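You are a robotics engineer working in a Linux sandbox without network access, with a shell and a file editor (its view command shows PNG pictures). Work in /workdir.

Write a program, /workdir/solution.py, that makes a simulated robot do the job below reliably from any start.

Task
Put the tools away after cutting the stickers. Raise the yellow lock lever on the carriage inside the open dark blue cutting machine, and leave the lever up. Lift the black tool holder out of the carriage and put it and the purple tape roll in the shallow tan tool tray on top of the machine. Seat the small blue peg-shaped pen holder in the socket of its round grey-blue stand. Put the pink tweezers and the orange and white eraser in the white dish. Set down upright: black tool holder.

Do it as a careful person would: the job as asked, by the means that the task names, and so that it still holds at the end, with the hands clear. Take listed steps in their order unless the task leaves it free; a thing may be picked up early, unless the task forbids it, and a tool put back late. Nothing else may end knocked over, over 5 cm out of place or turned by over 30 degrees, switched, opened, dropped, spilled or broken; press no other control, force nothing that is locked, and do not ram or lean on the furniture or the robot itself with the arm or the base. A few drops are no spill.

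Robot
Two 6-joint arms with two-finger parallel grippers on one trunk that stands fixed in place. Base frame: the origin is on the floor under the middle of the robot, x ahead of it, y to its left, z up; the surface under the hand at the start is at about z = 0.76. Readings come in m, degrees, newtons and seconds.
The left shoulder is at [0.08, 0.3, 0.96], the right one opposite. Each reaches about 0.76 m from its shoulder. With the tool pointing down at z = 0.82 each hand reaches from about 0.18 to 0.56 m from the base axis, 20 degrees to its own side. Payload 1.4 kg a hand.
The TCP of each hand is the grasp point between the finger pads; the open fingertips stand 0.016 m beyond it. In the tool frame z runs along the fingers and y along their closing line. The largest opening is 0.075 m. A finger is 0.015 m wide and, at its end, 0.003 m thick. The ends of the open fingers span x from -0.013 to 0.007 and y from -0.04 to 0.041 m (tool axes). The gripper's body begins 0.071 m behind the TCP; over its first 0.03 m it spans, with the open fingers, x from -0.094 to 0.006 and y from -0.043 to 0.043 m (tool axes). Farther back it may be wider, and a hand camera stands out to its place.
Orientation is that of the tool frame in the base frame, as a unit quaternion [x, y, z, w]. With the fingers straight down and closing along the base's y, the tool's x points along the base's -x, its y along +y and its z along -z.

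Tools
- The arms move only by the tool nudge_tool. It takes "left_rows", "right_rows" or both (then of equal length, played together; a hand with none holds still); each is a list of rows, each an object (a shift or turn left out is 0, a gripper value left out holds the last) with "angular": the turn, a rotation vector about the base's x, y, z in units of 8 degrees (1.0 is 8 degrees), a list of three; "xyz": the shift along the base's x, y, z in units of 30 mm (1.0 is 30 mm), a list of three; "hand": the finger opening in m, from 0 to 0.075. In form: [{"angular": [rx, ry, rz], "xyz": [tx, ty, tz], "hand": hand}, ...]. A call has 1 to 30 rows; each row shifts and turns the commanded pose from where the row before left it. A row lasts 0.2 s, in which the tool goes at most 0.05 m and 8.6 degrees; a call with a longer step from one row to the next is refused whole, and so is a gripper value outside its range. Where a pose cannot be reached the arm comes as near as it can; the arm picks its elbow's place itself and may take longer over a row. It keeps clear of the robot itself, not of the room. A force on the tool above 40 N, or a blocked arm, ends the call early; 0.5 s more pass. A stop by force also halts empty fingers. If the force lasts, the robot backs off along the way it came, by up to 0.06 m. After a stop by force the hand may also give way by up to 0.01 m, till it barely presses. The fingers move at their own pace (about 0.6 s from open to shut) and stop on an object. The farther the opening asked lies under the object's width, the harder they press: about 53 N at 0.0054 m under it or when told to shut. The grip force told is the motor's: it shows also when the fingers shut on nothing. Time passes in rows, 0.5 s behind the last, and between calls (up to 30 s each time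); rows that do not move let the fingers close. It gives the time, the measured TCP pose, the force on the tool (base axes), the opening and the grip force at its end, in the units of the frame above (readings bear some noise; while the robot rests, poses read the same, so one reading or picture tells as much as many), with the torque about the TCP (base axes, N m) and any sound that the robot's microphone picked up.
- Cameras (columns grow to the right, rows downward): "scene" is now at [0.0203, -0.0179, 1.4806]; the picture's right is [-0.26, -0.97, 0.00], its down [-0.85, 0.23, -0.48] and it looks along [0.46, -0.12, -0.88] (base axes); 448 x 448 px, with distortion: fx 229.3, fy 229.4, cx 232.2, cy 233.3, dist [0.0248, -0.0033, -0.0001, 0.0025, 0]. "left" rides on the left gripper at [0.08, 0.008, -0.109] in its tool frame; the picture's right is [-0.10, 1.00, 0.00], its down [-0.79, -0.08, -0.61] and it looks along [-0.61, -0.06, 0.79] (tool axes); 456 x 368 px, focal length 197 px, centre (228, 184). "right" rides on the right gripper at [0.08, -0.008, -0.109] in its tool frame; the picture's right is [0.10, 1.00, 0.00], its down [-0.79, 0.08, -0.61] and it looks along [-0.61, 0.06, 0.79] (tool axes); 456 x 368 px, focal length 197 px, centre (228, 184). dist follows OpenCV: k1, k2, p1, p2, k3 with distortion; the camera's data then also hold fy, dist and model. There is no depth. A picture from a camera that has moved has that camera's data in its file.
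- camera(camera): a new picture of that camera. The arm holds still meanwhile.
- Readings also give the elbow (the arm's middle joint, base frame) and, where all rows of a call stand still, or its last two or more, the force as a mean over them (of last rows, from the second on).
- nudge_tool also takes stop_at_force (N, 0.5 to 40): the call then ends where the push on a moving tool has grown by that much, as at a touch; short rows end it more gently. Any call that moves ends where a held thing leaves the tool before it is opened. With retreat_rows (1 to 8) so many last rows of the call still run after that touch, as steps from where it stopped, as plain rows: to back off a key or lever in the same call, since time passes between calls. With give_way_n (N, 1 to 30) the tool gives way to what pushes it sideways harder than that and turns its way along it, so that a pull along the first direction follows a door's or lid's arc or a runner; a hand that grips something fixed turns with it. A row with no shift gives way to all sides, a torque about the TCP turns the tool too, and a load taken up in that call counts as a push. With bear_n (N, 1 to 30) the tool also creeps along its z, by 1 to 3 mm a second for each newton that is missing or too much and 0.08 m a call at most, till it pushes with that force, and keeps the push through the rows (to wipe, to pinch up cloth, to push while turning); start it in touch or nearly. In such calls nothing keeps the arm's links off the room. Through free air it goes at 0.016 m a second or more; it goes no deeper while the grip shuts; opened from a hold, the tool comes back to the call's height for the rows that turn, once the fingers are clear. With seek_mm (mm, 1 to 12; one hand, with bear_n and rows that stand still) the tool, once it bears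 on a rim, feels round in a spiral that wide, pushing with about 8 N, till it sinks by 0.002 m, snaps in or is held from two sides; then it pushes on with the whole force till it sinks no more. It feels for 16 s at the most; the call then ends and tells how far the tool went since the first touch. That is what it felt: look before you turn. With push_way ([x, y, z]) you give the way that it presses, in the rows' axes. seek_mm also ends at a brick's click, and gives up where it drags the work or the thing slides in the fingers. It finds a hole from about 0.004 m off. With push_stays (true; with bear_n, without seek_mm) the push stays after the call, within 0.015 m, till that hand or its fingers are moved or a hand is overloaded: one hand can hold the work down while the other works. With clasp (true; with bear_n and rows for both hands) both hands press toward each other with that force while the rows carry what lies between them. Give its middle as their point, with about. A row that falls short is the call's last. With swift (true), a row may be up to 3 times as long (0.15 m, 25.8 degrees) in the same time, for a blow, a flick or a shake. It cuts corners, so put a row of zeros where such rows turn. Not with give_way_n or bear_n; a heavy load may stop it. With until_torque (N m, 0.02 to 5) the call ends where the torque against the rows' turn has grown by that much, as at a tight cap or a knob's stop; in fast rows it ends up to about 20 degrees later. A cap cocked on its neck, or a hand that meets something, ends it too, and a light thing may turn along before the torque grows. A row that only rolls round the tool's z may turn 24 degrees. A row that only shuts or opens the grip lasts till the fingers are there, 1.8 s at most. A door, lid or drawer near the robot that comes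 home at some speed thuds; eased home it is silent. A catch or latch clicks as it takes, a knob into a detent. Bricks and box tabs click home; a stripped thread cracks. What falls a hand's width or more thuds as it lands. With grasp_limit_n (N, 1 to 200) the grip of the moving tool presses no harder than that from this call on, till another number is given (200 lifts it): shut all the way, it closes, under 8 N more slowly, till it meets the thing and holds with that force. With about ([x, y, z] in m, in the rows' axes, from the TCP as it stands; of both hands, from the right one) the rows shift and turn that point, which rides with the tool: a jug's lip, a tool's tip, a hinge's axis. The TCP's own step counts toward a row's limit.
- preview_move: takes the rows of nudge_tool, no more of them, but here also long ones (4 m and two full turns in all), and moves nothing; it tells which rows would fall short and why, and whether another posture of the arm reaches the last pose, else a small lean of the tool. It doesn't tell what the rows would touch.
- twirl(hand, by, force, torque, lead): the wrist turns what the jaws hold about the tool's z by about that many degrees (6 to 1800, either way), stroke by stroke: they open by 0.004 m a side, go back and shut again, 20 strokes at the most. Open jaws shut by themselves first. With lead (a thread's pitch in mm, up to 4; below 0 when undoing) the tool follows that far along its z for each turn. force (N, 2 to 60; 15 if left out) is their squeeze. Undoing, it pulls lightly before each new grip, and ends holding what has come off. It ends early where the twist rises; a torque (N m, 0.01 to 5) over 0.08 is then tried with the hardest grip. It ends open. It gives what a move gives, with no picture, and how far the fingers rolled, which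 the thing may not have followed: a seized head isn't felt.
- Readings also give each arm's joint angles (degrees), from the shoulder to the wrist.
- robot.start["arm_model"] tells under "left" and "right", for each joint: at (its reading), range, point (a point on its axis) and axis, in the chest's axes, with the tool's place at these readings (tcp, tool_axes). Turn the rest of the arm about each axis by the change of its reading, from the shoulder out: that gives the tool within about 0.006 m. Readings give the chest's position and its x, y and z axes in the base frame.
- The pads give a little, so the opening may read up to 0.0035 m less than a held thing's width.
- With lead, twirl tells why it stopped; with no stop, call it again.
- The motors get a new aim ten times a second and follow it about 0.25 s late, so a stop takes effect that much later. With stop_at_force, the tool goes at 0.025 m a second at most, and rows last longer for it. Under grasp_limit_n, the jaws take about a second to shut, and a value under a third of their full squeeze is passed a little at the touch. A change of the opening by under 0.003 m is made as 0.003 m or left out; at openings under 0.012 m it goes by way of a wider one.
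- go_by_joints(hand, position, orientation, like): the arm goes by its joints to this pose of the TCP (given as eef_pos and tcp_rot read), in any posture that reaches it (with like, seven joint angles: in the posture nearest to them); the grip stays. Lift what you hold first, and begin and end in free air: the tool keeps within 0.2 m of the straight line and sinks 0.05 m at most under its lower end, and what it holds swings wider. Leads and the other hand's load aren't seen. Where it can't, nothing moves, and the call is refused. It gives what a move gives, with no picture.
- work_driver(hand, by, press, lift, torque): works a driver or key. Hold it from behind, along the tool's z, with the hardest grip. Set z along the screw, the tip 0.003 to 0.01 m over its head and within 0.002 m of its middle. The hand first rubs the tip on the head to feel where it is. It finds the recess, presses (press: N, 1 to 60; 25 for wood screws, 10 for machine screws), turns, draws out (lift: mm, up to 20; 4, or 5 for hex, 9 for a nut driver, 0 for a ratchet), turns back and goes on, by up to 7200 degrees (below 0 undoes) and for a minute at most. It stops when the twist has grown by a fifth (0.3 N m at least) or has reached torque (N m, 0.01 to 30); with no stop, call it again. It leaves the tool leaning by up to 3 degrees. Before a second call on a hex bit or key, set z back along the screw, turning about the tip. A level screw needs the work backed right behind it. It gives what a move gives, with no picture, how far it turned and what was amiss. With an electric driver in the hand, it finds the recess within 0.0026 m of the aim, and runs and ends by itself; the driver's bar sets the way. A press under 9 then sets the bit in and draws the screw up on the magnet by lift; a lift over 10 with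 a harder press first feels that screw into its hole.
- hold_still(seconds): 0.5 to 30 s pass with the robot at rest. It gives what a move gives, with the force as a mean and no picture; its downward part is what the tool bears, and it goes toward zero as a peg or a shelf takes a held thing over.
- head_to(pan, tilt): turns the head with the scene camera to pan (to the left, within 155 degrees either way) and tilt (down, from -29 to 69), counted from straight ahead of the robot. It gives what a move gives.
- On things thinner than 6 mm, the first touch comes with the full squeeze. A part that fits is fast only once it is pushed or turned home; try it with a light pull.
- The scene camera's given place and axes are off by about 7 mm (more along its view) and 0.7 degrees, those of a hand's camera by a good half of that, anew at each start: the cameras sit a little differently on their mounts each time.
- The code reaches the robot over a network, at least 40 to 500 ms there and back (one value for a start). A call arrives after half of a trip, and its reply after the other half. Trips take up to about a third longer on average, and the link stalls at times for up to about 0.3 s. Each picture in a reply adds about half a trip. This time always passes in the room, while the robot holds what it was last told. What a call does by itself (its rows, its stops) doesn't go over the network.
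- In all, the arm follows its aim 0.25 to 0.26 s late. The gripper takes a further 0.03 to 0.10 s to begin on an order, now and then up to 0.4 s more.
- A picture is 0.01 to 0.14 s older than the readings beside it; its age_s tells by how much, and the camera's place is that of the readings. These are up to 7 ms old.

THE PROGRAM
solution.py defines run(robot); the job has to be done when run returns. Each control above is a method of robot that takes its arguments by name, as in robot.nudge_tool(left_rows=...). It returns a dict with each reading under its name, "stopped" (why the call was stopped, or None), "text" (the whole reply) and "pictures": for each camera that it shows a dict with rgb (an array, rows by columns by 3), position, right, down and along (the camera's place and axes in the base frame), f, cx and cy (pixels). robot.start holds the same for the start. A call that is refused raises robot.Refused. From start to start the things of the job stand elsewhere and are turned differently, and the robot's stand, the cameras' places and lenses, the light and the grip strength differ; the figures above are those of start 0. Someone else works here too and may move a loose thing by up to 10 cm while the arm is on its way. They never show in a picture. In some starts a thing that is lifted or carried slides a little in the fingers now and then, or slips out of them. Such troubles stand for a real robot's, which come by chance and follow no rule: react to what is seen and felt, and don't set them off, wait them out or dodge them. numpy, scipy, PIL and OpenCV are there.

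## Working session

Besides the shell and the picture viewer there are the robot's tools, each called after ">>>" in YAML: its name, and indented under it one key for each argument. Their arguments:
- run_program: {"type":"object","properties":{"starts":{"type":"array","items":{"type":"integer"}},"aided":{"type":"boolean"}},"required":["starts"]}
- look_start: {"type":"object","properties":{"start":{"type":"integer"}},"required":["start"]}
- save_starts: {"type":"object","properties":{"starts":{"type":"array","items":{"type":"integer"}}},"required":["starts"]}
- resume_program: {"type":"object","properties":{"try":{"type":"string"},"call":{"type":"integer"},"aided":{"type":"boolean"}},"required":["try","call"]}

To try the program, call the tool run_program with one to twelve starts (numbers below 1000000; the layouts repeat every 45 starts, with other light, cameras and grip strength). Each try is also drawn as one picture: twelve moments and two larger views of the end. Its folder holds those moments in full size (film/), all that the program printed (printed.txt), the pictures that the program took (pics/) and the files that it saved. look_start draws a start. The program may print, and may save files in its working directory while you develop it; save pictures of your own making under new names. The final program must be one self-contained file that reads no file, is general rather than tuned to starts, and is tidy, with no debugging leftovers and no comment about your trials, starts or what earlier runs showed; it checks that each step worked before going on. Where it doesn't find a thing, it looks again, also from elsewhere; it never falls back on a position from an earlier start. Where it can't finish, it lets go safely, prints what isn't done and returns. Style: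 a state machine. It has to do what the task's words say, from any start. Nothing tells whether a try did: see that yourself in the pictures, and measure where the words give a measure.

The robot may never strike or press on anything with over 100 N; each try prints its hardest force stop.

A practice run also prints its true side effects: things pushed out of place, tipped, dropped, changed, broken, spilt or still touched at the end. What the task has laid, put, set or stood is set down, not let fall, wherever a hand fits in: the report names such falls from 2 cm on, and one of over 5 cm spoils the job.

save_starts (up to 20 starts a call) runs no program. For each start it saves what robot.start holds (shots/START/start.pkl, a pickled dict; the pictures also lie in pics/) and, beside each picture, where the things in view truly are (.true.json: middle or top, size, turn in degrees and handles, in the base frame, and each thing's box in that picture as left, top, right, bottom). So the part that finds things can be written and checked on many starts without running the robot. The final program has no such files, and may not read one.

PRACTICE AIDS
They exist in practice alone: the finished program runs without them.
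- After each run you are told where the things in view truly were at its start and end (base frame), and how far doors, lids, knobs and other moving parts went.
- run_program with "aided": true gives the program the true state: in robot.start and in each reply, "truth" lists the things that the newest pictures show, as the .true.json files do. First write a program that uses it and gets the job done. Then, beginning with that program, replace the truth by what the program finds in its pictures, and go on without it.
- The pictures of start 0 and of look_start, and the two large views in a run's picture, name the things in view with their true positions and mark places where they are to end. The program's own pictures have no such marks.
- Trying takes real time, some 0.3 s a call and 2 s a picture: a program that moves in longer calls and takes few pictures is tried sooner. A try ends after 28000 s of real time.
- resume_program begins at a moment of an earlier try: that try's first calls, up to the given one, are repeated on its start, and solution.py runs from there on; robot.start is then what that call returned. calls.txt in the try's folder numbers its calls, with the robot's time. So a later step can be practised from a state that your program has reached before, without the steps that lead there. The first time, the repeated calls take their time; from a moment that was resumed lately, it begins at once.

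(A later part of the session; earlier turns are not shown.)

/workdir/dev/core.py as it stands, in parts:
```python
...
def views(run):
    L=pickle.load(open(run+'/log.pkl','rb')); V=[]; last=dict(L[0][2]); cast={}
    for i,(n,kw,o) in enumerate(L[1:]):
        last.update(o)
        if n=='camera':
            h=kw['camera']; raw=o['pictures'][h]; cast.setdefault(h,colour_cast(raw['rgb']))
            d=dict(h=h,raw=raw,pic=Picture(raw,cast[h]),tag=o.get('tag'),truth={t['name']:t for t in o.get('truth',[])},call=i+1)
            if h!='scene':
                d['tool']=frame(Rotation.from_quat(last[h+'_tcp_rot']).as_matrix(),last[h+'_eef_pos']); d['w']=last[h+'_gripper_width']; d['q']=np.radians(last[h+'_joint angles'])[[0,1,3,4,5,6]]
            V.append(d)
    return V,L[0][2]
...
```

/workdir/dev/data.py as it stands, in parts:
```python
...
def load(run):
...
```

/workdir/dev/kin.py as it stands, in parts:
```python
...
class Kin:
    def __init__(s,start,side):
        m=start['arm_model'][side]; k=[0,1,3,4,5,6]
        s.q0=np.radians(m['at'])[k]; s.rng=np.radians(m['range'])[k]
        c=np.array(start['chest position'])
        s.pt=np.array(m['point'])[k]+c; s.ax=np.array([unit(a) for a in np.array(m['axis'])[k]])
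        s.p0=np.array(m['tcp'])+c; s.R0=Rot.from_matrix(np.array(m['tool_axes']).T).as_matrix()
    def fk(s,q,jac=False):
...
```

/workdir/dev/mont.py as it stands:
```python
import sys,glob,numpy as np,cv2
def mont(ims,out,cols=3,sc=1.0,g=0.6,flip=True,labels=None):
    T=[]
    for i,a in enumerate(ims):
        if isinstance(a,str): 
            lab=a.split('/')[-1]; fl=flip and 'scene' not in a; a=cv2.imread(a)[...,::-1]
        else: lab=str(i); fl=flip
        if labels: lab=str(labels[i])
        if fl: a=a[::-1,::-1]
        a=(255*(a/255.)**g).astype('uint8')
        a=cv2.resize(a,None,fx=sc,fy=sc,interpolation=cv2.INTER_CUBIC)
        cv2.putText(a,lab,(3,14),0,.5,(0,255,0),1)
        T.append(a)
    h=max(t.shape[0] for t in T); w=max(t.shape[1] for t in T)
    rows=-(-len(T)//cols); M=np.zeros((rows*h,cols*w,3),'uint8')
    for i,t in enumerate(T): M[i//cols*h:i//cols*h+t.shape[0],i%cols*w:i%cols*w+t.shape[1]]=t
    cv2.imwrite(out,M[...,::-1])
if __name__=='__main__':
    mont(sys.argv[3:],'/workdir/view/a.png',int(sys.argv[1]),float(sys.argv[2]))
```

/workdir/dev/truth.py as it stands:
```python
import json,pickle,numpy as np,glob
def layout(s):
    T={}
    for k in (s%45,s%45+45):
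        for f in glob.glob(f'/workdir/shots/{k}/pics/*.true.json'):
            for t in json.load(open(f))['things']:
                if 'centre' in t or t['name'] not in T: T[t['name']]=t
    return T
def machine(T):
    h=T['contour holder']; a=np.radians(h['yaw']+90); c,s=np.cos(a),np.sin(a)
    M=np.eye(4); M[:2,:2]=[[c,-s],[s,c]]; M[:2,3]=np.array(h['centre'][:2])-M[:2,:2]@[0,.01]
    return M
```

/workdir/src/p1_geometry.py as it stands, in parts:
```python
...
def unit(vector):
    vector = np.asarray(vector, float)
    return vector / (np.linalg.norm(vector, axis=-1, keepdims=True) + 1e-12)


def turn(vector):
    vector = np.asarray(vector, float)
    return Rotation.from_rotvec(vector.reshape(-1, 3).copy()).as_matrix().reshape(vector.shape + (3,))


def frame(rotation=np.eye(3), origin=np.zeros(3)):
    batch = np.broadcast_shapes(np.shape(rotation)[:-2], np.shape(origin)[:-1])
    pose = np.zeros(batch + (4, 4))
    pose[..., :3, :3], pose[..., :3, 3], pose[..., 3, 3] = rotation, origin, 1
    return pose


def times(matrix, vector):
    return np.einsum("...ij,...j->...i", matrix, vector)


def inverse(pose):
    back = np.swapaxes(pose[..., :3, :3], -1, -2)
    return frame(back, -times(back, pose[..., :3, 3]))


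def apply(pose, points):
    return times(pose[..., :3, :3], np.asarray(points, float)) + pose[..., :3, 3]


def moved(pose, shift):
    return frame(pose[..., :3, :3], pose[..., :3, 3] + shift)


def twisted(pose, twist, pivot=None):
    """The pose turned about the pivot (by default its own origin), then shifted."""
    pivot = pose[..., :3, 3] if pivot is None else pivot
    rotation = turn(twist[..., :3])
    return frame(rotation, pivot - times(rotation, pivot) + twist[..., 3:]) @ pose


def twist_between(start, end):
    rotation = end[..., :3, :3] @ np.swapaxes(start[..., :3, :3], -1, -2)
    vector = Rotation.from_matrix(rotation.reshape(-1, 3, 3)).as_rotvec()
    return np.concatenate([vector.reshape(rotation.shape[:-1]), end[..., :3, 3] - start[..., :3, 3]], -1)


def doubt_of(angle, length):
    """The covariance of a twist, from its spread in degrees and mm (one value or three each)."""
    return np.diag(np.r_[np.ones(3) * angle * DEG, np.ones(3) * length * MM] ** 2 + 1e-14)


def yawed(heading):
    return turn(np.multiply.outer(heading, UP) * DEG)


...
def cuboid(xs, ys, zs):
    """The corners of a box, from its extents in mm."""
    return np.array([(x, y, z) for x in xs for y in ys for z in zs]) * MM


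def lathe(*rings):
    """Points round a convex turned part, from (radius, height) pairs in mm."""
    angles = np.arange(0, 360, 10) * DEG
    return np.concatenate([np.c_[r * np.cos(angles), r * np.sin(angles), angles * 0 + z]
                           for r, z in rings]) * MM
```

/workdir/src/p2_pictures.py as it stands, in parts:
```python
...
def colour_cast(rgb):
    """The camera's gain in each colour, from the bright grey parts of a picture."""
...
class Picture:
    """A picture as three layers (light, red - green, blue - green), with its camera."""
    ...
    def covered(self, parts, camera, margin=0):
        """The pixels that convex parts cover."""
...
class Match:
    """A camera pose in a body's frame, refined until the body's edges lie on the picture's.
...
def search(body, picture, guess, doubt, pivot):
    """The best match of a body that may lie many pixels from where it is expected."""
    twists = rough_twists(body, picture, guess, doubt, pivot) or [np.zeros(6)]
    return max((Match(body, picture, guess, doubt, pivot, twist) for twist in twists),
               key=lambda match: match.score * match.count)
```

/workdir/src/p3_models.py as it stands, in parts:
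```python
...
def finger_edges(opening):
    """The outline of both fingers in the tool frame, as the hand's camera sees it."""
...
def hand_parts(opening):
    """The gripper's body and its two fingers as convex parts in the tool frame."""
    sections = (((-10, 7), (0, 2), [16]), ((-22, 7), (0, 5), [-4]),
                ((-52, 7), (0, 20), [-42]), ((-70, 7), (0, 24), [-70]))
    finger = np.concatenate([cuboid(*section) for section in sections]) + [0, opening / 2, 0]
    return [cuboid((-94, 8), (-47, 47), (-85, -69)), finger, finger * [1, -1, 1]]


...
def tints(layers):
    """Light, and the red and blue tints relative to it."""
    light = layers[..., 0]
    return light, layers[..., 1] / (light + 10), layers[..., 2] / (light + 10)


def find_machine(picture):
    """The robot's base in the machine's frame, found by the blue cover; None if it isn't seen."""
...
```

```bash
cd /workdir/src; cat > p4_arm.py <<'E'


# ---------------------------------------------------------------- the arms

class Setback(Exception):
    """A step did not go as planned."""


class Arm:
    """One arm, steered by where its hand truly is in the machine's frame.

    The joint readings are off by some degrees. A Kalman filter learns those errors
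    from the hand camera's views of the machine: six joint offsets, a twist of the
    hand, a shift of the shoulder, and six joint plays that fade as the arm moves on.
    """

    JOINTS = [0, 1, 3, 4, 5, 6]
    FRICTION = np.array([0.22, 0.9, 0.6, 0.5, 0.3, 0.35]) * DEG
    LASTING = np.r_[np.array([0.8, 0.4, 0.4, 2.2, 1.6, 2.6, 0.25, 0.25, 0.25]) * DEG,
                    np.array([0.7, 0.7, 0.7, 12, 12, 3]) * MM]
    PLAY = np.array([0.16, 0.1, 0.15, 0.15, 0.2, 0.15]) * DEG

    def __init__(self, robot, side):
        self.robot, self.side = robot, side
        self.sign = 1 if side == "left" else -1
        model = robot.start["arm_model"][side]
        self.chest = frame(np.array(robot.start["chest axes"]).T, robot.start["chest position"])
        self.zero = np.radians(model["at"])[self.JOINTS]
        self.limits = np.radians(model["range"])[self.JOINTS].T
        self.axes = unit(model["axis"])[self.JOINTS]
        self.hubs = np.array(model["point"])[self.JOINTS]
        self.tool = frame(Rotation.from_matrix(np.array(model["tool_axes"]).T).as_matrix(), model["tcp"])
        self.base = np.eye(4)
        self.errors = np.zeros(21)
        self.doubt = np.diag(np.r_[self.LASTING, self.PLAY] ** 2)
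        self.lag = np.array([-self.FRICTION, self.FRICTION])
        self.take_readings(robot.start)
        self.command = self.seen_at = self.angles
        self.mount = inverse(self.read_pose) @ Picture(robot.start["pictures"][side], 1).pose
        self.cast = np.ones(3)

    # kinematics

    def chain(self, angles, base):
        """The tool's pose by the readings, its twist for each joint, and the joints' places."""
        pose, axes, hubs = frame(origin=np.zeros(angles.shape[:-1] + (3,))) @ base @ self.chest, [], []
        rotations = turn(self.axes * (angles - self.zero)[..., None])
        links = frame(rotations, self.hubs - times(rotations, self.hubs))
        for joint in range(6):
            axes.append(times(pose[..., :3, :3], self.axes[joint]))
            hubs.append(apply(pose, self.hubs[joint]))
            pose = pose @ links[..., joint, :, :]
        pose, axes, hubs = pose @ self.tool, np.stack(axes, -2), np.stack(hubs, -2)
        swing = np.cross(axes, pose[..., None, :3, 3] - hubs)
        return pose, np.swapaxes(np.concatenate([axes, swing], -1), -1, -2), hubs

    def as_read(self, angles):
        return self.chain(angles, np.eye(4))[:2]

    def as_true(self, angles):
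        """The tool's estimated true pose, its twist for each joint, and for each error."""
        pose, jacobian, hubs = self.chain(angles, self.base)
        effect = np.zeros(angles.shape[:-1] + (6, 21))
        effect[..., :6] = jacobian
        effect[..., :3, 6:9] = effect[..., 3:, 9:12] = pose[..., :3, :3]
        effect[..., 3:, 12:15] = np.eye(3)
        effect[..., 15:] = jacobian * self.fading(angles)[..., None, None]
        overhang = apply(pose, [-0.03, 0, -0.125])[..., None, :] - hubs[..., 3:5, :]
        sag = 0.12 * np.einsum("...ij,...ji->...j", jacobian[..., :3, 3:5], np.cross(UP, overhang))
        return twisted(pose, effect @ self.errors + times(jacobian[..., 3:5], sag)), jacobian, effect

    def fading(self, angles):
        return np.exp(-np.linalg.norm(angles - self.seen_at, axis=-1) / (25 * DEG))

    def solve(self, poses, start=None, model=None, margin=2 * DEG):
        """Joint angles for poses, and whether they reach them."""
        angles = np.broadcast_to(self.angles if start is None else start, poses.shape[:-2] + (6,))
        weight = np.array([0.2, 0.2, 0.2, 1, 1, 1])
        for _ in range(25):
            pose, jacobian = (model or self.as_true)(angles)[:2]
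            miss, jacobian = twist_between(pose, poses) * weight, jacobian * weight[:, None]
            if abs(miss).max() < 1e-5:
                break
            back = np.swapaxes(jacobian, -1, -2)
            step = times(back, np.linalg.solve(jacobian @ back + 1e-4 * np.eye(6), miss[..., None])[..., 0])
            step /= np.maximum(1, abs(step).max(-1, keepdims=True) / 0.4)
            angles = np.clip(angles + step, self.limits[0] + margin, self.limits[1] - margin)
        return angles, np.linalg.norm(miss, axis=-1) < 0.5 * MM

    @property
    def pose(self):
        return self.as_true(self.angles)[0]

    def take_readings(self, reply):
        side = self.side
        rotation = Rotation.from_quat(reply[side + "_tcp_rot"]).as_matrix()
        self.read_pose = frame(rotation, reply[side + "_eef_pos"])
        read = np.radians(reply[side + "_joint angles"])[self.JOINTS]
        self.angles = self.solve(self.read_pose, read, self.as_read, -5 * DEG)[0]
        self.opening = reply[side + "_gripper_width"]

    # seeing

    def picture(self):
        picture = Picture(self.robot.camera(camera=self.side)["pictures"][self.side], self.cast)
        picture.blind = picture.covered(hand_parts(self.opening), self.mount, 3)
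        return picture

    def calibrate_camera(self):
        """Finds the camera's place on the hand from the open fingers against a light background."""
        shot = self.robot.camera(camera=self.side)["pictures"][self.side]
        self.cast = colour_cast(shot["rgb"])
        match = search(finger_edges(self.opening), Picture(shot, self.cast), self.mount,
                       doubt_of(0.3, 4), self.mount[:3, 3])
        if match.score > 0.8:
            self.mount = match.camera
        return match.score > 0.8

    def take_bearings(self, picture):
        """Corrects the hand's pose by the machine's edges in the picture; tells if they were found."""
        keep = np.r_[np.ones(15), np.full(6, self.fading(self.angles))]
        self.errors, self.seen_at = self.errors * keep, self.angles
        self.doubt = self.doubt * np.outer(keep, keep) + np.diag(
            np.r_[0.03 * self.LASTING, self.PLAY * np.sqrt(1.1 - keep[15:] ** 2)] ** 2)
        pose, _, effect = self.as_true(self.angles)
        doubt = effect @ self.doubt @ effect.T
        match = Match(MACHINE, picture, pose @ self.mount, doubt, pose[:3, 3])
        if match.score < 0.8 or np.trace(doubt[:3, :3]) > DEG ** 2:
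            match = search(MACHINE, picture, pose @ self.mount, doubt * 1.5, pose[:3, 3])
        self.last_match = match
        if match.score < 0.6 or match.count < 25:
            return False
        gain = self.doubt @ effect.T @ np.linalg.inv(doubt)
        left = np.linalg.inv(np.linalg.inv(doubt) + match.information)
        self.errors = self.errors + gain @ match.twist
        self.doubt = self.doubt - gain @ (doubt - left) @ gain.T
        return True

    def look(self):
        """A picture with the camera's true pose in the machine's frame."""
        picture = self.picture()
        picture.sure = self.take_bearings(picture)
        picture.pose = self.pose @ self.mount
        return picture

    # moving

    def nudge(self, rows, **options):
        reply = self.robot.nudge_tool(**{self.side + "_rows": rows}, **options)
        self.take_readings(reply)
        if reply["stopped"]:
            self.command = self.angles
            raise Setback(f"the {self.side} arm was stopped: {reply['stopped']}")
        return reply

    def follow(self, path, learn=True):
        """Goes through joint angles, one a row, leading each joint by what its friction takes."""
        joints = np.arange(6)
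        lead, anchor, commands = self.command - self.angles, self.angles, [self.command]
        for angles in path:
            moving, way = abs(angles - anchor) > 0.08 * DEG, (angles > anchor).astype(int)
            lead = np.where(moving, self.lag[way, joints], np.clip(lead, *(0.8 * self.lag)))
            anchor = np.where(moving, angles, anchor)
            commands.append(anchor + lead)
        poses, rows = self.as_read(np.array(commands))[0], []
        for step in twist_between(poses[:-1], poses[1:]):
            parts = 1 + int(max(np.linalg.norm(step[:3]) / (8.3 * DEG), np.linalg.norm(step[3:]) / 0.048))
            rows += [{"angular": (step[:3] / parts / (8 * DEG)).tolist(),
                      "xyz": (step[3:] / parts / 0.03).tolist()}] * parts
        start = self.angles
        for first in range(0, len(rows), 30):
            self.nudge(rows[first:first + 30])
        self.command = commands[-1]
        if learn:
            way = (lead > self.lag.mean(0)).astype(int)
            behind = self.command - self.angles - self.lag[way, joints]
            sliding = (abs(self.angles - start) > 0.15 * DEG) & (abs(lead - self.lag[way, joints]) < 1e-9)
            self.lag[way, joints] += 0.5 * sliding * np.clip(behind, -self.FRICTION / 2, self.FRICTION / 2)

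    def glide(self, *poses, speed=0.08, learn=True):
        """Goes along straight lines through poses, easing in and out."""
        corners = np.array([self.pose, *poses])
        steps = twist_between(corners[:-1], corners[1:])
        lengths = np.maximum(np.linalg.norm(steps[:, 3:], axis=1), 0.2 * np.linalg.norm(steps[:, :3], axis=1))
        run = np.r_[0, np.cumsum(lengths + 1e-9)]
        place = np.interp(eased(run[-1] / speed) * run[-1], run, np.arange(len(run)))
        leg = np.minimum(place.astype(int), len(steps) - 1)
        path, reached = self.solve(twisted(corners[leg], steps[leg] * (place - leg)[:, None]))
        if not reached.all():
            raise Setback(f"the {self.side} arm can't reach there")
        self.follow(path, learn)

    def settle(self, pose, tolerance=1 * MM):
        """Corrects the last millimetres in free air."""
        for _ in range(3):
            if np.linalg.norm(pose[:3, 3] - self.pose[:3, 3]) > tolerance:
                self.glide(pose, speed=0.02)

    def swing(self, *postures):
        """Goes through joint angles at an even pace."""
        corners = np.array([self.angles, *postures])
        pace = np.array([3.0, 3.0, 2.5, 1.6, 1.6, 1.6])
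        run = np.r_[0, np.cumsum((abs(np.diff(corners, axis=0)) * pace).max(1) + 1e-9)]
        times_of = eased(run[-1] * 1.2) * run[-1]
        self.follow(np.array([np.interp(times_of, run, column) for column in corners.T]).T)

    def relax(self):
        """Takes all lead out of the command, so that the hand stays put when contact changes."""
        step = twist_between(*self.as_read(np.array([self.command, self.angles]))[0])
        self.command = self.angles
        self.nudge([{"angular": (step[:3] / (16 * DEG)).tolist(), "xyz": (step[3:] / 0.06).tolist()}] * 2)

    def fingers(self, opening, force=200):
        self.nudge([{"hand": float(opening)}, {}], grasp_limit_n=force)


def eased(seconds):
    """The share of a move that is done after each row."""
    count = int(np.ceil(seconds * 1.3 / 0.2)) + 1
    speed = np.minimum(1, np.minimum(np.arange(count) + 1, (count - np.arange(count)) * 0.6) / max(1, count / 4))
    return np.cumsum(speed) / speed.sum()
E
cd ../dev; cat > harness.py <<'E'
from core import *
class Rec:
    "records every call"
    def __init__(s,robot): s._r=robot; s.start=robot.start; s.Refused=robot.Refused; s.L=[('start',{},robot.start)]; s.truth={}; s.note(robot.start); s.tag=None; s.t=0
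    def note(s,o):
        for t in o.get('truth',[]) or []:
            if 'centre' in t or t['name'] not in s.truth or 'centre' not in s.truth[t['name']]: s.truth[t['name']]=t
    def __getattr__(s,n):
        def f(**kw):
            o=getattr(s._r,n)(**kw); o['tag']=s.tag; s.L.append((n,kw,o)); s.note(o); s.t=o.get('t',s.t); return o
        return f
    def save(s): pickle.dump(s.L,open('log.pkl','wb'))
OUT=open('out.txt','w')
def log(*a): print(*a,file=OUT,flush=True)
def setup(R):
    A={h:Arm(R,h) for h in('left','right')}
    for a in A.values():
        a.glide(moved(a.pose,[0,0,.1]),speed=.15); a.swing(a.solve(frame(aim(0,60),[.45,a.sign*.33,1.1]))[0]); log('cal',a.calibrate_camera())
        a.swing(a.solve(frame(aim(a.sign*60,10),[.2,a.sign*.55,1.0]))[0])
    R.head_to(pan=0,tilt=55); raw=R.camera(camera='scene')['pictures']['scene']; b=find_machine(Picture(raw,colour_cast(raw['rgb'])))
    for a in A.values(): a.base=b
    return A
def err(a,T): return twist_between(T,a.pose)*np.r_[[1/DEG]*3,[1e3]*3]
def look(a,tag=''):
    T=a.pose; a.robot.tag=tag; p=a.look(); m=a.last_match; log('  look',tag,len(a.robot.L)-1,p.sure,'%.2f'%m.score,m.count,err(a,T)); return p
E
cat > ../solution.py <<'E'
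import sys
sys.path.insert(0,'/workdir/dev')
from harness import *
def run(robot):
    R=Rec(robot)
    try: go(R)
    finally: R.save()
def go(R):
    A=setup(R); a=A['left']; b=A['right']
    B=a.base
    a.swing(a.solve(B@frame(aim(0,52),[.46,.15,1.02]))[0]); b.swing(b.solve(B@frame(aim(80,52),[.36,-.04,1.08]))[0]); R.tag='side'; b.picture(); a.fingers(0.02); b.picture()
    b.swing(b.solve(B@frame(aim(60,45),[.25,-.0,1.06]))[0]); b.picture(); 
    b.swing(b.solve(B@frame(aim(-60,10),[.2,-.55,1.0]))[0])
    hd=-20;L=55
    for p,l in (((-.2,.1,1.0),20),((-.12,.06,.95),40),((-.05,.03,.9),L)):
        T=frame(aim(hd,l),p); a.swing(a.solve(T)[0]); log('swing',err(a,T)); look(a)
    a.fingers(0,20)
    Rm=aim(hd,L); tip=lambda p:frame(Rm,np.array(p)*MM-Rm@[0,0,.016])
    def g(p,s=.03,settle=True):
        T=tip(p); a.glide(T,speed=s,learn=settle); e=err(a,T)[3:]
        if settle: a.settle(T)
        log(p,e,err(a,T)[3:],R.L[-1][2]['left_ft_force']); look(a,str(p)); log('    lever',R.truth['holder lock lever']['now'],R.truth['plotter carriage']['now'])
    g((-40,10,855)); g((-25,6,847)); g((-18,6,846)); g((-11,5,846),.015)
    for p in((-10.5,0,846),(-10.5,-5,846),(-9,-11,846),(-6,-17,846),(-1,-22,846),(5,-24,846),(9,-24,846)): g(p,.015,False)
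    g((-30,-15,850)); g((-40,10,880)); log(a.lag/DEG)
E
```

```text
(no output)
```

>>> run_program:
  starts: [7]
  aided: true

```text
start 7: the program ran to its end; ended at 129 s after 71 calls; force stops 0; side effects: none; picture: runs/009_start7/film.png
truly, at the start (base frame, m): washi tape middle [0.464, 0.474, 0.767], turned 81.0 degrees; plotter tool tray top [0.753, 0.15, 0.886], turned -90.0 degrees; holder lock lever middle [0.678, 0.046, 0.84], turned to 0.0 degrees (shut 0.0, open 75.0); contour holder middle [0.679, 0.06, 0.829], turned -90.0 degrees; pen holder middle [0.438, 0.232, 0.785], turned 30.0 degrees; holder stand top [0.44, 0.15, 0.764], turned -90.0 degrees; craft tweezers middle [0.441, -0.046, 0.761], turned -93.0 degrees; sorting dish middle [0.495, -0.294, 0.781], turned 115.0 degrees; eraser middle [0.359, -0.19, 0.766], turned -161.0 degrees; holder stand middle [0.44, 0.15, 0.775], turned -90.0 degrees; tweezer leg middle [0.441, -0.039, 0.765], turned to -0.0 degrees (shut 0.0, open 3.0); plotter front cover middle [0.546, 0.05, 0.783], turned to 119.6 degrees (shut 0.0, open 120.0); notebook cover middle [0.712, -0.408, 0.772], turned to -0.0 degrees (shut 0.0, open 180.0); flowered notebook middle [0.712, -0.408, 0.765], turned -104.0 degrees; start key middle [0.721, -0.09, 0.91], slid to -0.0 (shut 0.0, open 0.002); plotter carriage middle [0.701, 0.059, 0.837], slid to 0.09 (shut -0.052, open 0.252)
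truly, at the end (base frame, m): plotter tool tray top [0.753, 0.15, 0.886], turned -90.0 degrees; holder lock lever middle [0.688, 0.032, 0.84], turned to 75.0 degrees (shut 0.0, open 75.0); contour holder middle [0.68, 0.06, 0.829], turned -90.0 degrees; pen holder middle [0.438, 0.232, 0.785], turned 30.0 degrees; holder stand top [0.44, 0.15, 0.764], turned -90.0 degrees; sorting dish middle [0.495, -0.294, 0.781], turned 115.0 degrees; eraser middle [0.359, -0.19, 0.766], turned -161.0 degrees; plotter carriage middle [0.701, 0.059, 0.837], slid to 0.0904 (shut -0.052, open 0.252); plotter front cover middle [0.546, 0.05, 0.783], turned to 119.6 degrees (shut 0.0, open 120.0); craft plotter middle [0.711, 0.05, 0.829], turned -90.0 degrees; plotter control panel middle [0.753, -0.076, 0.911], turned to 12.0 degrees (shut 12.0, open 62.0); holder stand middle [0.44, 0.15, 0.775], turned -90.0 degrees; tweezer leg middle [0.441, -0.039, 0.765], turned to -0.0 degrees (shut 0.0, open 3.0)
truly, parts that move: holder lock lever turns from 0 (shut) to 75 (open) degrees: 0 at the start, 0 to 75 on the way, 75 at the end; tweezer leg turns from 0 (shut) to 3 (open) degrees: -0 at the start, -0 to -0 on the way, -0 at the end; plotter front cover turns from 0 (shut) to 120 (open) degrees: 119.6 at the start, 119.6 to 119.6 on the way, 119.6 at the end; notebook cover turns from 0 (shut) to 180 (open) degrees: -0 at the start, -0 to -0 on the way, -0 at the end; start key slides from 0 (shut) to 2 (open) mm: -0 at the start, -0 to -0 on the way, -0 at the end; plotter carriage slides from -52 (shut) to 252 (open) mm: 90 at the start, 90 to 90.4 on the way, 90.4 at the end; feed key slides from 0 (shut) to 2 (open) mm: -0 at the start, -0 to -0 on the way, -0 at the end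; home key slides from 0 (shut) to 2 (open) mm: -0 at the start, -0 to -0 on the way, -0 at the end
```

```bash
cd /workdir; cat runs/009_start7/out.txt; cd dev; python -c "
from core import *
V,st=views('/workdir/runs/009_start7')
W=[v for v in V if v['tag']=='side']
N=[v for v in V if v['tag'] and v['tag'][0]=='(']
mont([v['raw']['rgb'] for v in W]+[cv2.resize(v['raw']['rgb'][110:233,150:302],(456,368),interpolation=cv2.INTER_CUBIC) for v in [N[i] for i in (3,5,7,10,11,12)]],'/workdir/view/a.png',3,1.15)
"
```

```text
cal True
cal True
swing [ 0.   -0.15 -0.01  0.06  0.19  1.06]
  look  23 True 0.92 188 [-0.38  1.31  0.25  7.2   0.76 -0.71]
swing [ 0.06  0.17  0.26  1.34  2.   -1.55]
  look  25 True 0.99 248 [ 0.05 -0.11  0.05  0.75  1.46 -0.5 ]
swing [-0.01  0.07  0.31 -0.08  2.2   0.61]
  look  27 True 0.87 179 [ 0.02 -0.12 -0.07  0.86  0.4   0.28]
(-40, 10, 855) [0.87 0.46 2.38] [-1.28  1.37 -2.42] [0.0, -0.1, -0.3]
  look (-40, 10, 855) 33 True 0.99 234 [-0.    0.08 -0.03  0.49  0.68 -0.89]
    lever 0.0 0.09
(-25, 6, 847) [-0.72 -0.29 -1.23] [-0.7  -0.78 -0.55] [-5.8, 3.3, -0.2]
  look (-25, 6, 847) 38 True 0.90 237 [-0.   -0.03  0.04  0.01  0.29 -0.21]
    lever 0.0 0.09
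(-18, 6, 846) [ 0.44  1.25 -0.3 ] [ 0.66 -0.45  0.9 ] [-1.0, 0.4, 1.9]
  look (-18, 6, 846) 43 True 0.89 229 [-0.07 -0.03 -0.2  -0.45 -1.21  0.27]
    lever 0.0 0.09
(-11, 5, 846) [0.81 0.1  1.46] [-0.64  1.21 -0.46] [-8.7, 3.2, 0.3]
  look (-11, 5, 846) 48 True 0.89 229 [ 0.01 -0.07 -0.13 -0.34 -1.09  0.22]
    lever 0.0 0.09
(-10.5, 0, 846) [-0.35  0.7  -0.56] [-0.35  0.7  -0.56] [-10.2, 4.7, 1.2]
  look (-10.5, 0, 846) 50 True 0.89 225 [ 0.01 -0.03  0.19  1.1   2.02 -0.2 ]
    lever 0.0 0.09
(-10.5, -5, 846) [2.22 2.74 2.09] [2.22 2.74 2.09] [-8.0, 3.7, 0.5]
  look (-10.5, -5, 846) 52 True 0.90 223 [ 0.03  0.05  0.03  0.24  0.75 -0.55]
    lever 0.2 0.09
(-9, -11, 846) [4.46 7.85 1.78] [4.46 7.85 1.78] [-6.9, 4.5, 0.2]
  look (-9, -11, 846) 54 True 0.89 221 [ 0.07 -0.07  0.05  0.31  0.77  0.2 ]
    lever 2.0 0.0901
(-6, -17, 846) [3.44 6.25 3.23] [3.44 6.25 3.23] [0.1, 1.1, -0.6]
  look (-6, -17, 846) 56 True 0.88 210 [-0.02  0.08  0.04 -0.27  0.3  -0.7 ]
    lever 29.4 0.0902
(-1, -22, 846) [1.87 4.77 2.11] [1.87 4.77 2.11] [-7.0, 5.2, 1.1]
  look (-1, -22, 846) 58 True 0.89 208 [ 0.03 -0.09 -0.    0.35  0.15  0.66]
    lever 53.5 0.0902
(5, -24, 846) [2.3  1.79 4.34] [2.3  1.79 4.34] [-7.5, 3.7, 0.3]
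  look (5, -24, 846) 60 True 0.87 194 [-0.04  0.04 -0.06 -0.26 -0.15 -0.38]
    lever 75.0 0.0903
(9, -24, 846) [-1.04  1.48  4.29] [-1.04  1.48  4.29] [-15.2, 7.4, 1.1]
  look (9, -24, 846) 62 True 0.87 192 [-0.   -0.03 -0.12 -0.26 -0.61  0.41]
    lever 75.0 0.0903
(-30, -15, 850) [ 0.41  0.37 -1.9 ] [ 0.13  0.96 -1.53] [4.0, -2.3, -0.1]
  look (-30, -15, 850) 67 True 0.89 229 [-0.    0.18 -0.04 -0.24  0.   -1.19]
    lever 75.0 0.0904
(-40, 10, 880) [ 1.32 -0.42  0.75] [ 0.62 -0.42  0.47] [-2.0, 0.7, -1.5]
  look (-40, 10, 880) 71 True 1.00 217 [-0.07 -0.01  0.03 -0.15  0.18  0.2 ]
    lever 75.0 0.0904
[[-0.22 -0.92 -0.34 -0.58 -0.32 -0.08]
 [ 0.27  0.71  0.56 -0.03  0.44  0.38]]
```

View /workdir/view/a.png

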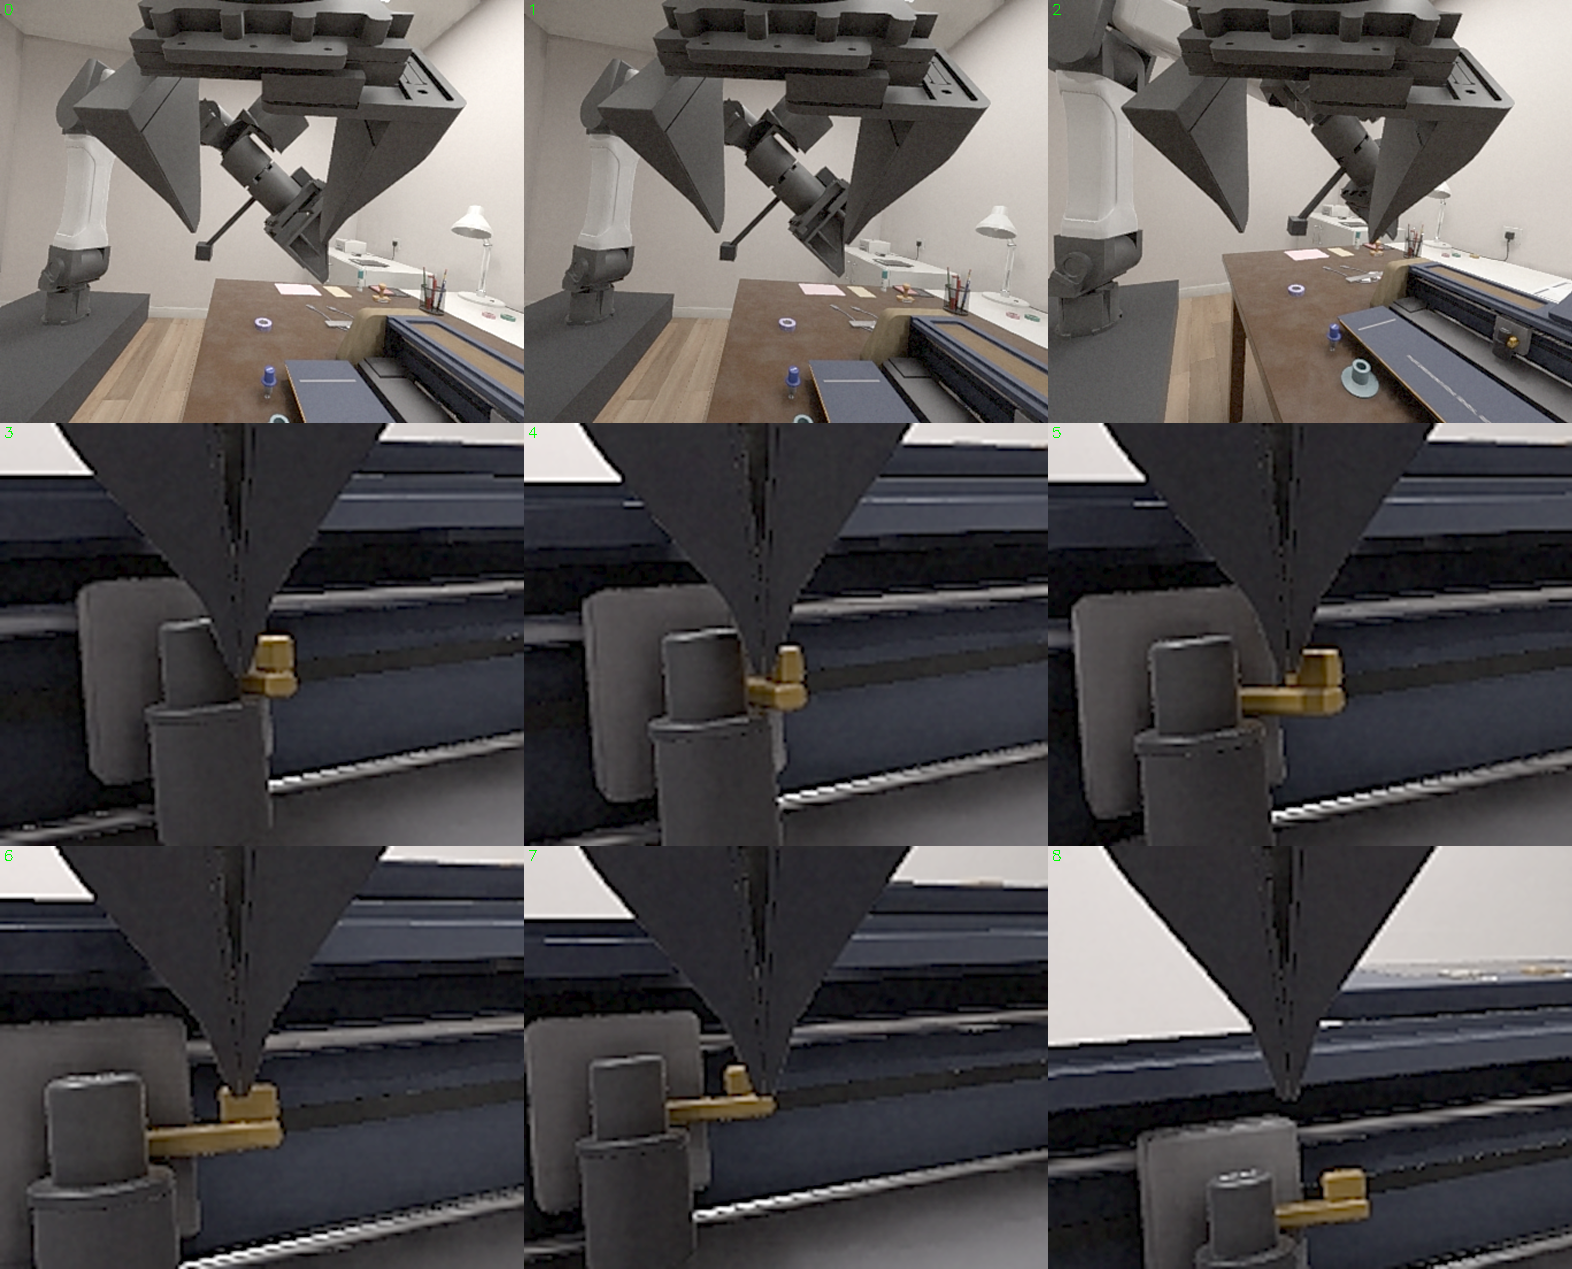

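```bash
cd /workdir/dev; cat > t9.py <<'E'
from core import *
import json
D=pickle.load(open('/tmp/D2.pkl','rb'))
def shapes(t,n):
    if n=='washi tape': return [lathe((21,0),(21,15))],[lathe((15,15))]
    if n=='holder stand': return [lathe((28,3)),lathe((12,10),(12,30))],[lathe((10,30))]
    if n=='pen holder': return [lathe((12,30),(12,32)),lathe((7.5,32),(7.5,49))],[]
    if n=='sorting dish': return [lathe((55,40))],[]
    if n=='craft tweezers': return [cuboid((-35,35),(-2.5,2.5),(2,3))],[]
    if n=='eraser': return [cuboid((-28,28),(-8,8),(12,12))],[]
S={}; col={'washi tape':(255,0,255),'holder stand':(0,255,255),'pen holder':(60,60,255),'sorting dish':(255,255,255),'craft tweezers':(255,120,120),'eraser':(255,160,0),'cover':(0,140,0),'table':(120,80,40),'tray':(200,200,0)}
def add(kind,pic,cam,T,TM,names):
    L=cv2.GaussianBlur(pic.layers.astype('f'),(0,0),.8); t=np.dstack(tints(L))
    for n in names:
        if n in('cover','table','tray'):
            m=pic.covered([{'cover':cuboid((-195,-75),(-150,150),(795,)),'table':cuboid((-330,-290),(-50,50),(760,)),'tray':cuboid((70,100),(20,180),(886,))}[n]],cam)
            if n=='tray' and cam[2,3]<1.03: continue
            if cam[0,3]>-.33 and n=='table': continue
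        else:
            if n not in T or 'centre' not in T[n] or T[n].get('tilt',0)>5: continue
            O=inverse(TM)@frame(yawed(T[n]['yaw']),[*T[n]['centre'][:2],.76]); a,b=shapes(T[n],n); m=pic.covered([apply(O,p) for p in a],cam)&~pic.covered([apply(O,p) for p in b],cam)
        v=t[m&~pic.blind]
        if len(v): S.setdefault((kind,n),[]).append(v[np.random.choice(len(v),40)])
for v in D:
    if v['arm']==(3,'right') and v['tag']=='eraser': continue
    add('hand',v['pic'],v['cam'],layout(v['arm'][0]),v['TM'],[v['tag']] if v['tag'] in col else ['cover','tray','table'])
SC=[]
for s in range(48):
    st=pickle.load(open(f'/workdir/shots/{s}/start.pkl','rb')); raw=st['pictures']['scene']; pic=Picture(raw,colour_cast(raw['rgb'])); TM=machine(layout(s))
    m=search(MACHINE,pic,inverse(TM)@pic.pose,doubt_of(1,8),np.array([0,0,.8]))
    if m.score<.6: continue
    T={t['name']:t for t in json.load(open(f'/workdir/shots/{s}/pics/000_scene.true.json'))['things'] if 'centre' in t}
    add('scene',pic,m.camera,T,TM,list(col)); pic.pose=m.camera; SC.append((s,pic,T,TM))
pickle.dump(SC,open('/tmp/SC.pkl','wb'))
im=np.zeros((800,1600,3),'uint8')
for k,kind in enumerate(('hand','scene')):
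    for g in np.arange(-.6,1.21,.2):
        cv2.line(im,(k*800+int(250+g*500),0),(k*800+int(250+g*500),800),(50,50,50) if abs(g)>.01 else (110,110,110)); cv2.line(im,(k*800,int(500-g*500)),(k*800+800,int(500-g*500)),(50,50,50) if abs(g)>.01 else (110,110,110))
    for n in list(col)[::-1]:
        v=np.concatenate(S[kind,n]); print(kind,n,*[np.percentile(v[:,i],[5,25,50,75,95]) for i in range(3)])
        for l,a,b in v: cv2.circle(im,(k*800+int(250+a*500),int(500-b*500)),1,col[n],-1)
cv2.imwrite('/workdir/view/a.png',im[...,::-1])
E
rm ../view/a.png; python t9.py
```

```text
hand tray [66.57 75.89 83.59 90.66 96.49] [0.14 0.16 0.17 0.17 0.19] [-0.22 -0.21 -0.2  -0.19 -0.17]
hand table [ 30.69  47.58  50.9   55.97 100.14] [0.14 0.2  0.24 0.27 0.31] [-0.26 -0.2  -0.17 -0.13  0.13]
hand cover [51.29 59.29 66.03 72.68 81.55] [-0.09 -0.08 -0.07 -0.07 -0.05] [0.19 0.21 0.22 0.23 0.24]
hand eraser [ 74.38  88.82 121.71 150.63 189.13] [-0.02 -0.01  0.5   0.6   0.73] [-0.47 -0.33 -0.26 -0.02 -0.01]
hand craft tweezers [ 51.38  67.65  80.33  93.72 107.63] [0.21 0.3  0.35 0.43 0.51] [0.11 0.15 0.18 0.21 0.26]
hand sorting dish [110.2  137.9  161.32 181.84 215.54] [-0.03 -0.02 -0.02 -0.01 -0.  ] [-0.03 -0.02 -0.01 -0.    0.01]
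hand pen holder [ 28.19  40.42  58.18  78.08 123.02] [-0.13 -0.11 -0.08 -0.06 -0.03] [0.24 0.46 0.6  0.74 0.88]
hand holder stand [ 34.55  66.15  87.07 102.3  125.53] [-0.2  -0.18 -0.16 -0.15 -0.12] [0.06 0.07 0.08 0.09 0.1 ]
hand washi tape [ 43.3   87.2  128.52 156.93 190.43] [0.01 0.02 0.03 0.05 0.08] [0.14 0.22 0.27 0.31 0.37]
scene tray [58.83 66.86 71.43 77.22 85.87] [0.13 0.16 0.17 0.17 0.19] [-0.23 -0.21 -0.2  -0.18 -0.14]
scene table [35.16 43.29 47.12 50.82 57.52] [0.16 0.18 0.2  0.22 0.25] [-0.17 -0.15 -0.14 -0.12 -0.09]
scene cover [49.33 57.45 60.82 66.81 78.01] [-0.09 -0.08 -0.07 -0.06 -0.05] [0.15 0.2  0.21 0.22 0.23]
scene eraser [ 54.08  83.98 101.94 130.88 166.02] [-0.01  0.05  0.4   0.55  0.66] [-0.42 -0.33 -0.22 -0.04 -0.01]
scene craft tweezers [44.16 61.14 72.56 83.4  93.38] [0.17 0.21 0.24 0.28 0.41] [0.04 0.07 0.09 0.1  0.14]
scene sorting dish [ 14.11  41.59 129.16 162.41 191.46] [-0.03 -0.02 -0.01 -0.    0.05] [-0.04 -0.01 -0.    0.    0.02]
scene pen holder [ 23.33  38.91  50.87  70.38 126.06] [-0.08 -0.05 -0.02  0.02  0.09] [0.09 0.22 0.32 0.45 0.67]
scene holder stand [ 41.56  65.21  79.45  92.13 114.43] [-0.18 -0.15 -0.13 -0.11 -0.06] [0.03 0.06 0.07 0.08 0.09]
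scene washi tape [ 41.64  72.14  99.57 121.45 146.1 ] [0.01 0.03 0.04 0.07 0.12] [0.12 0.17 0.2  0.22 0.26]
```

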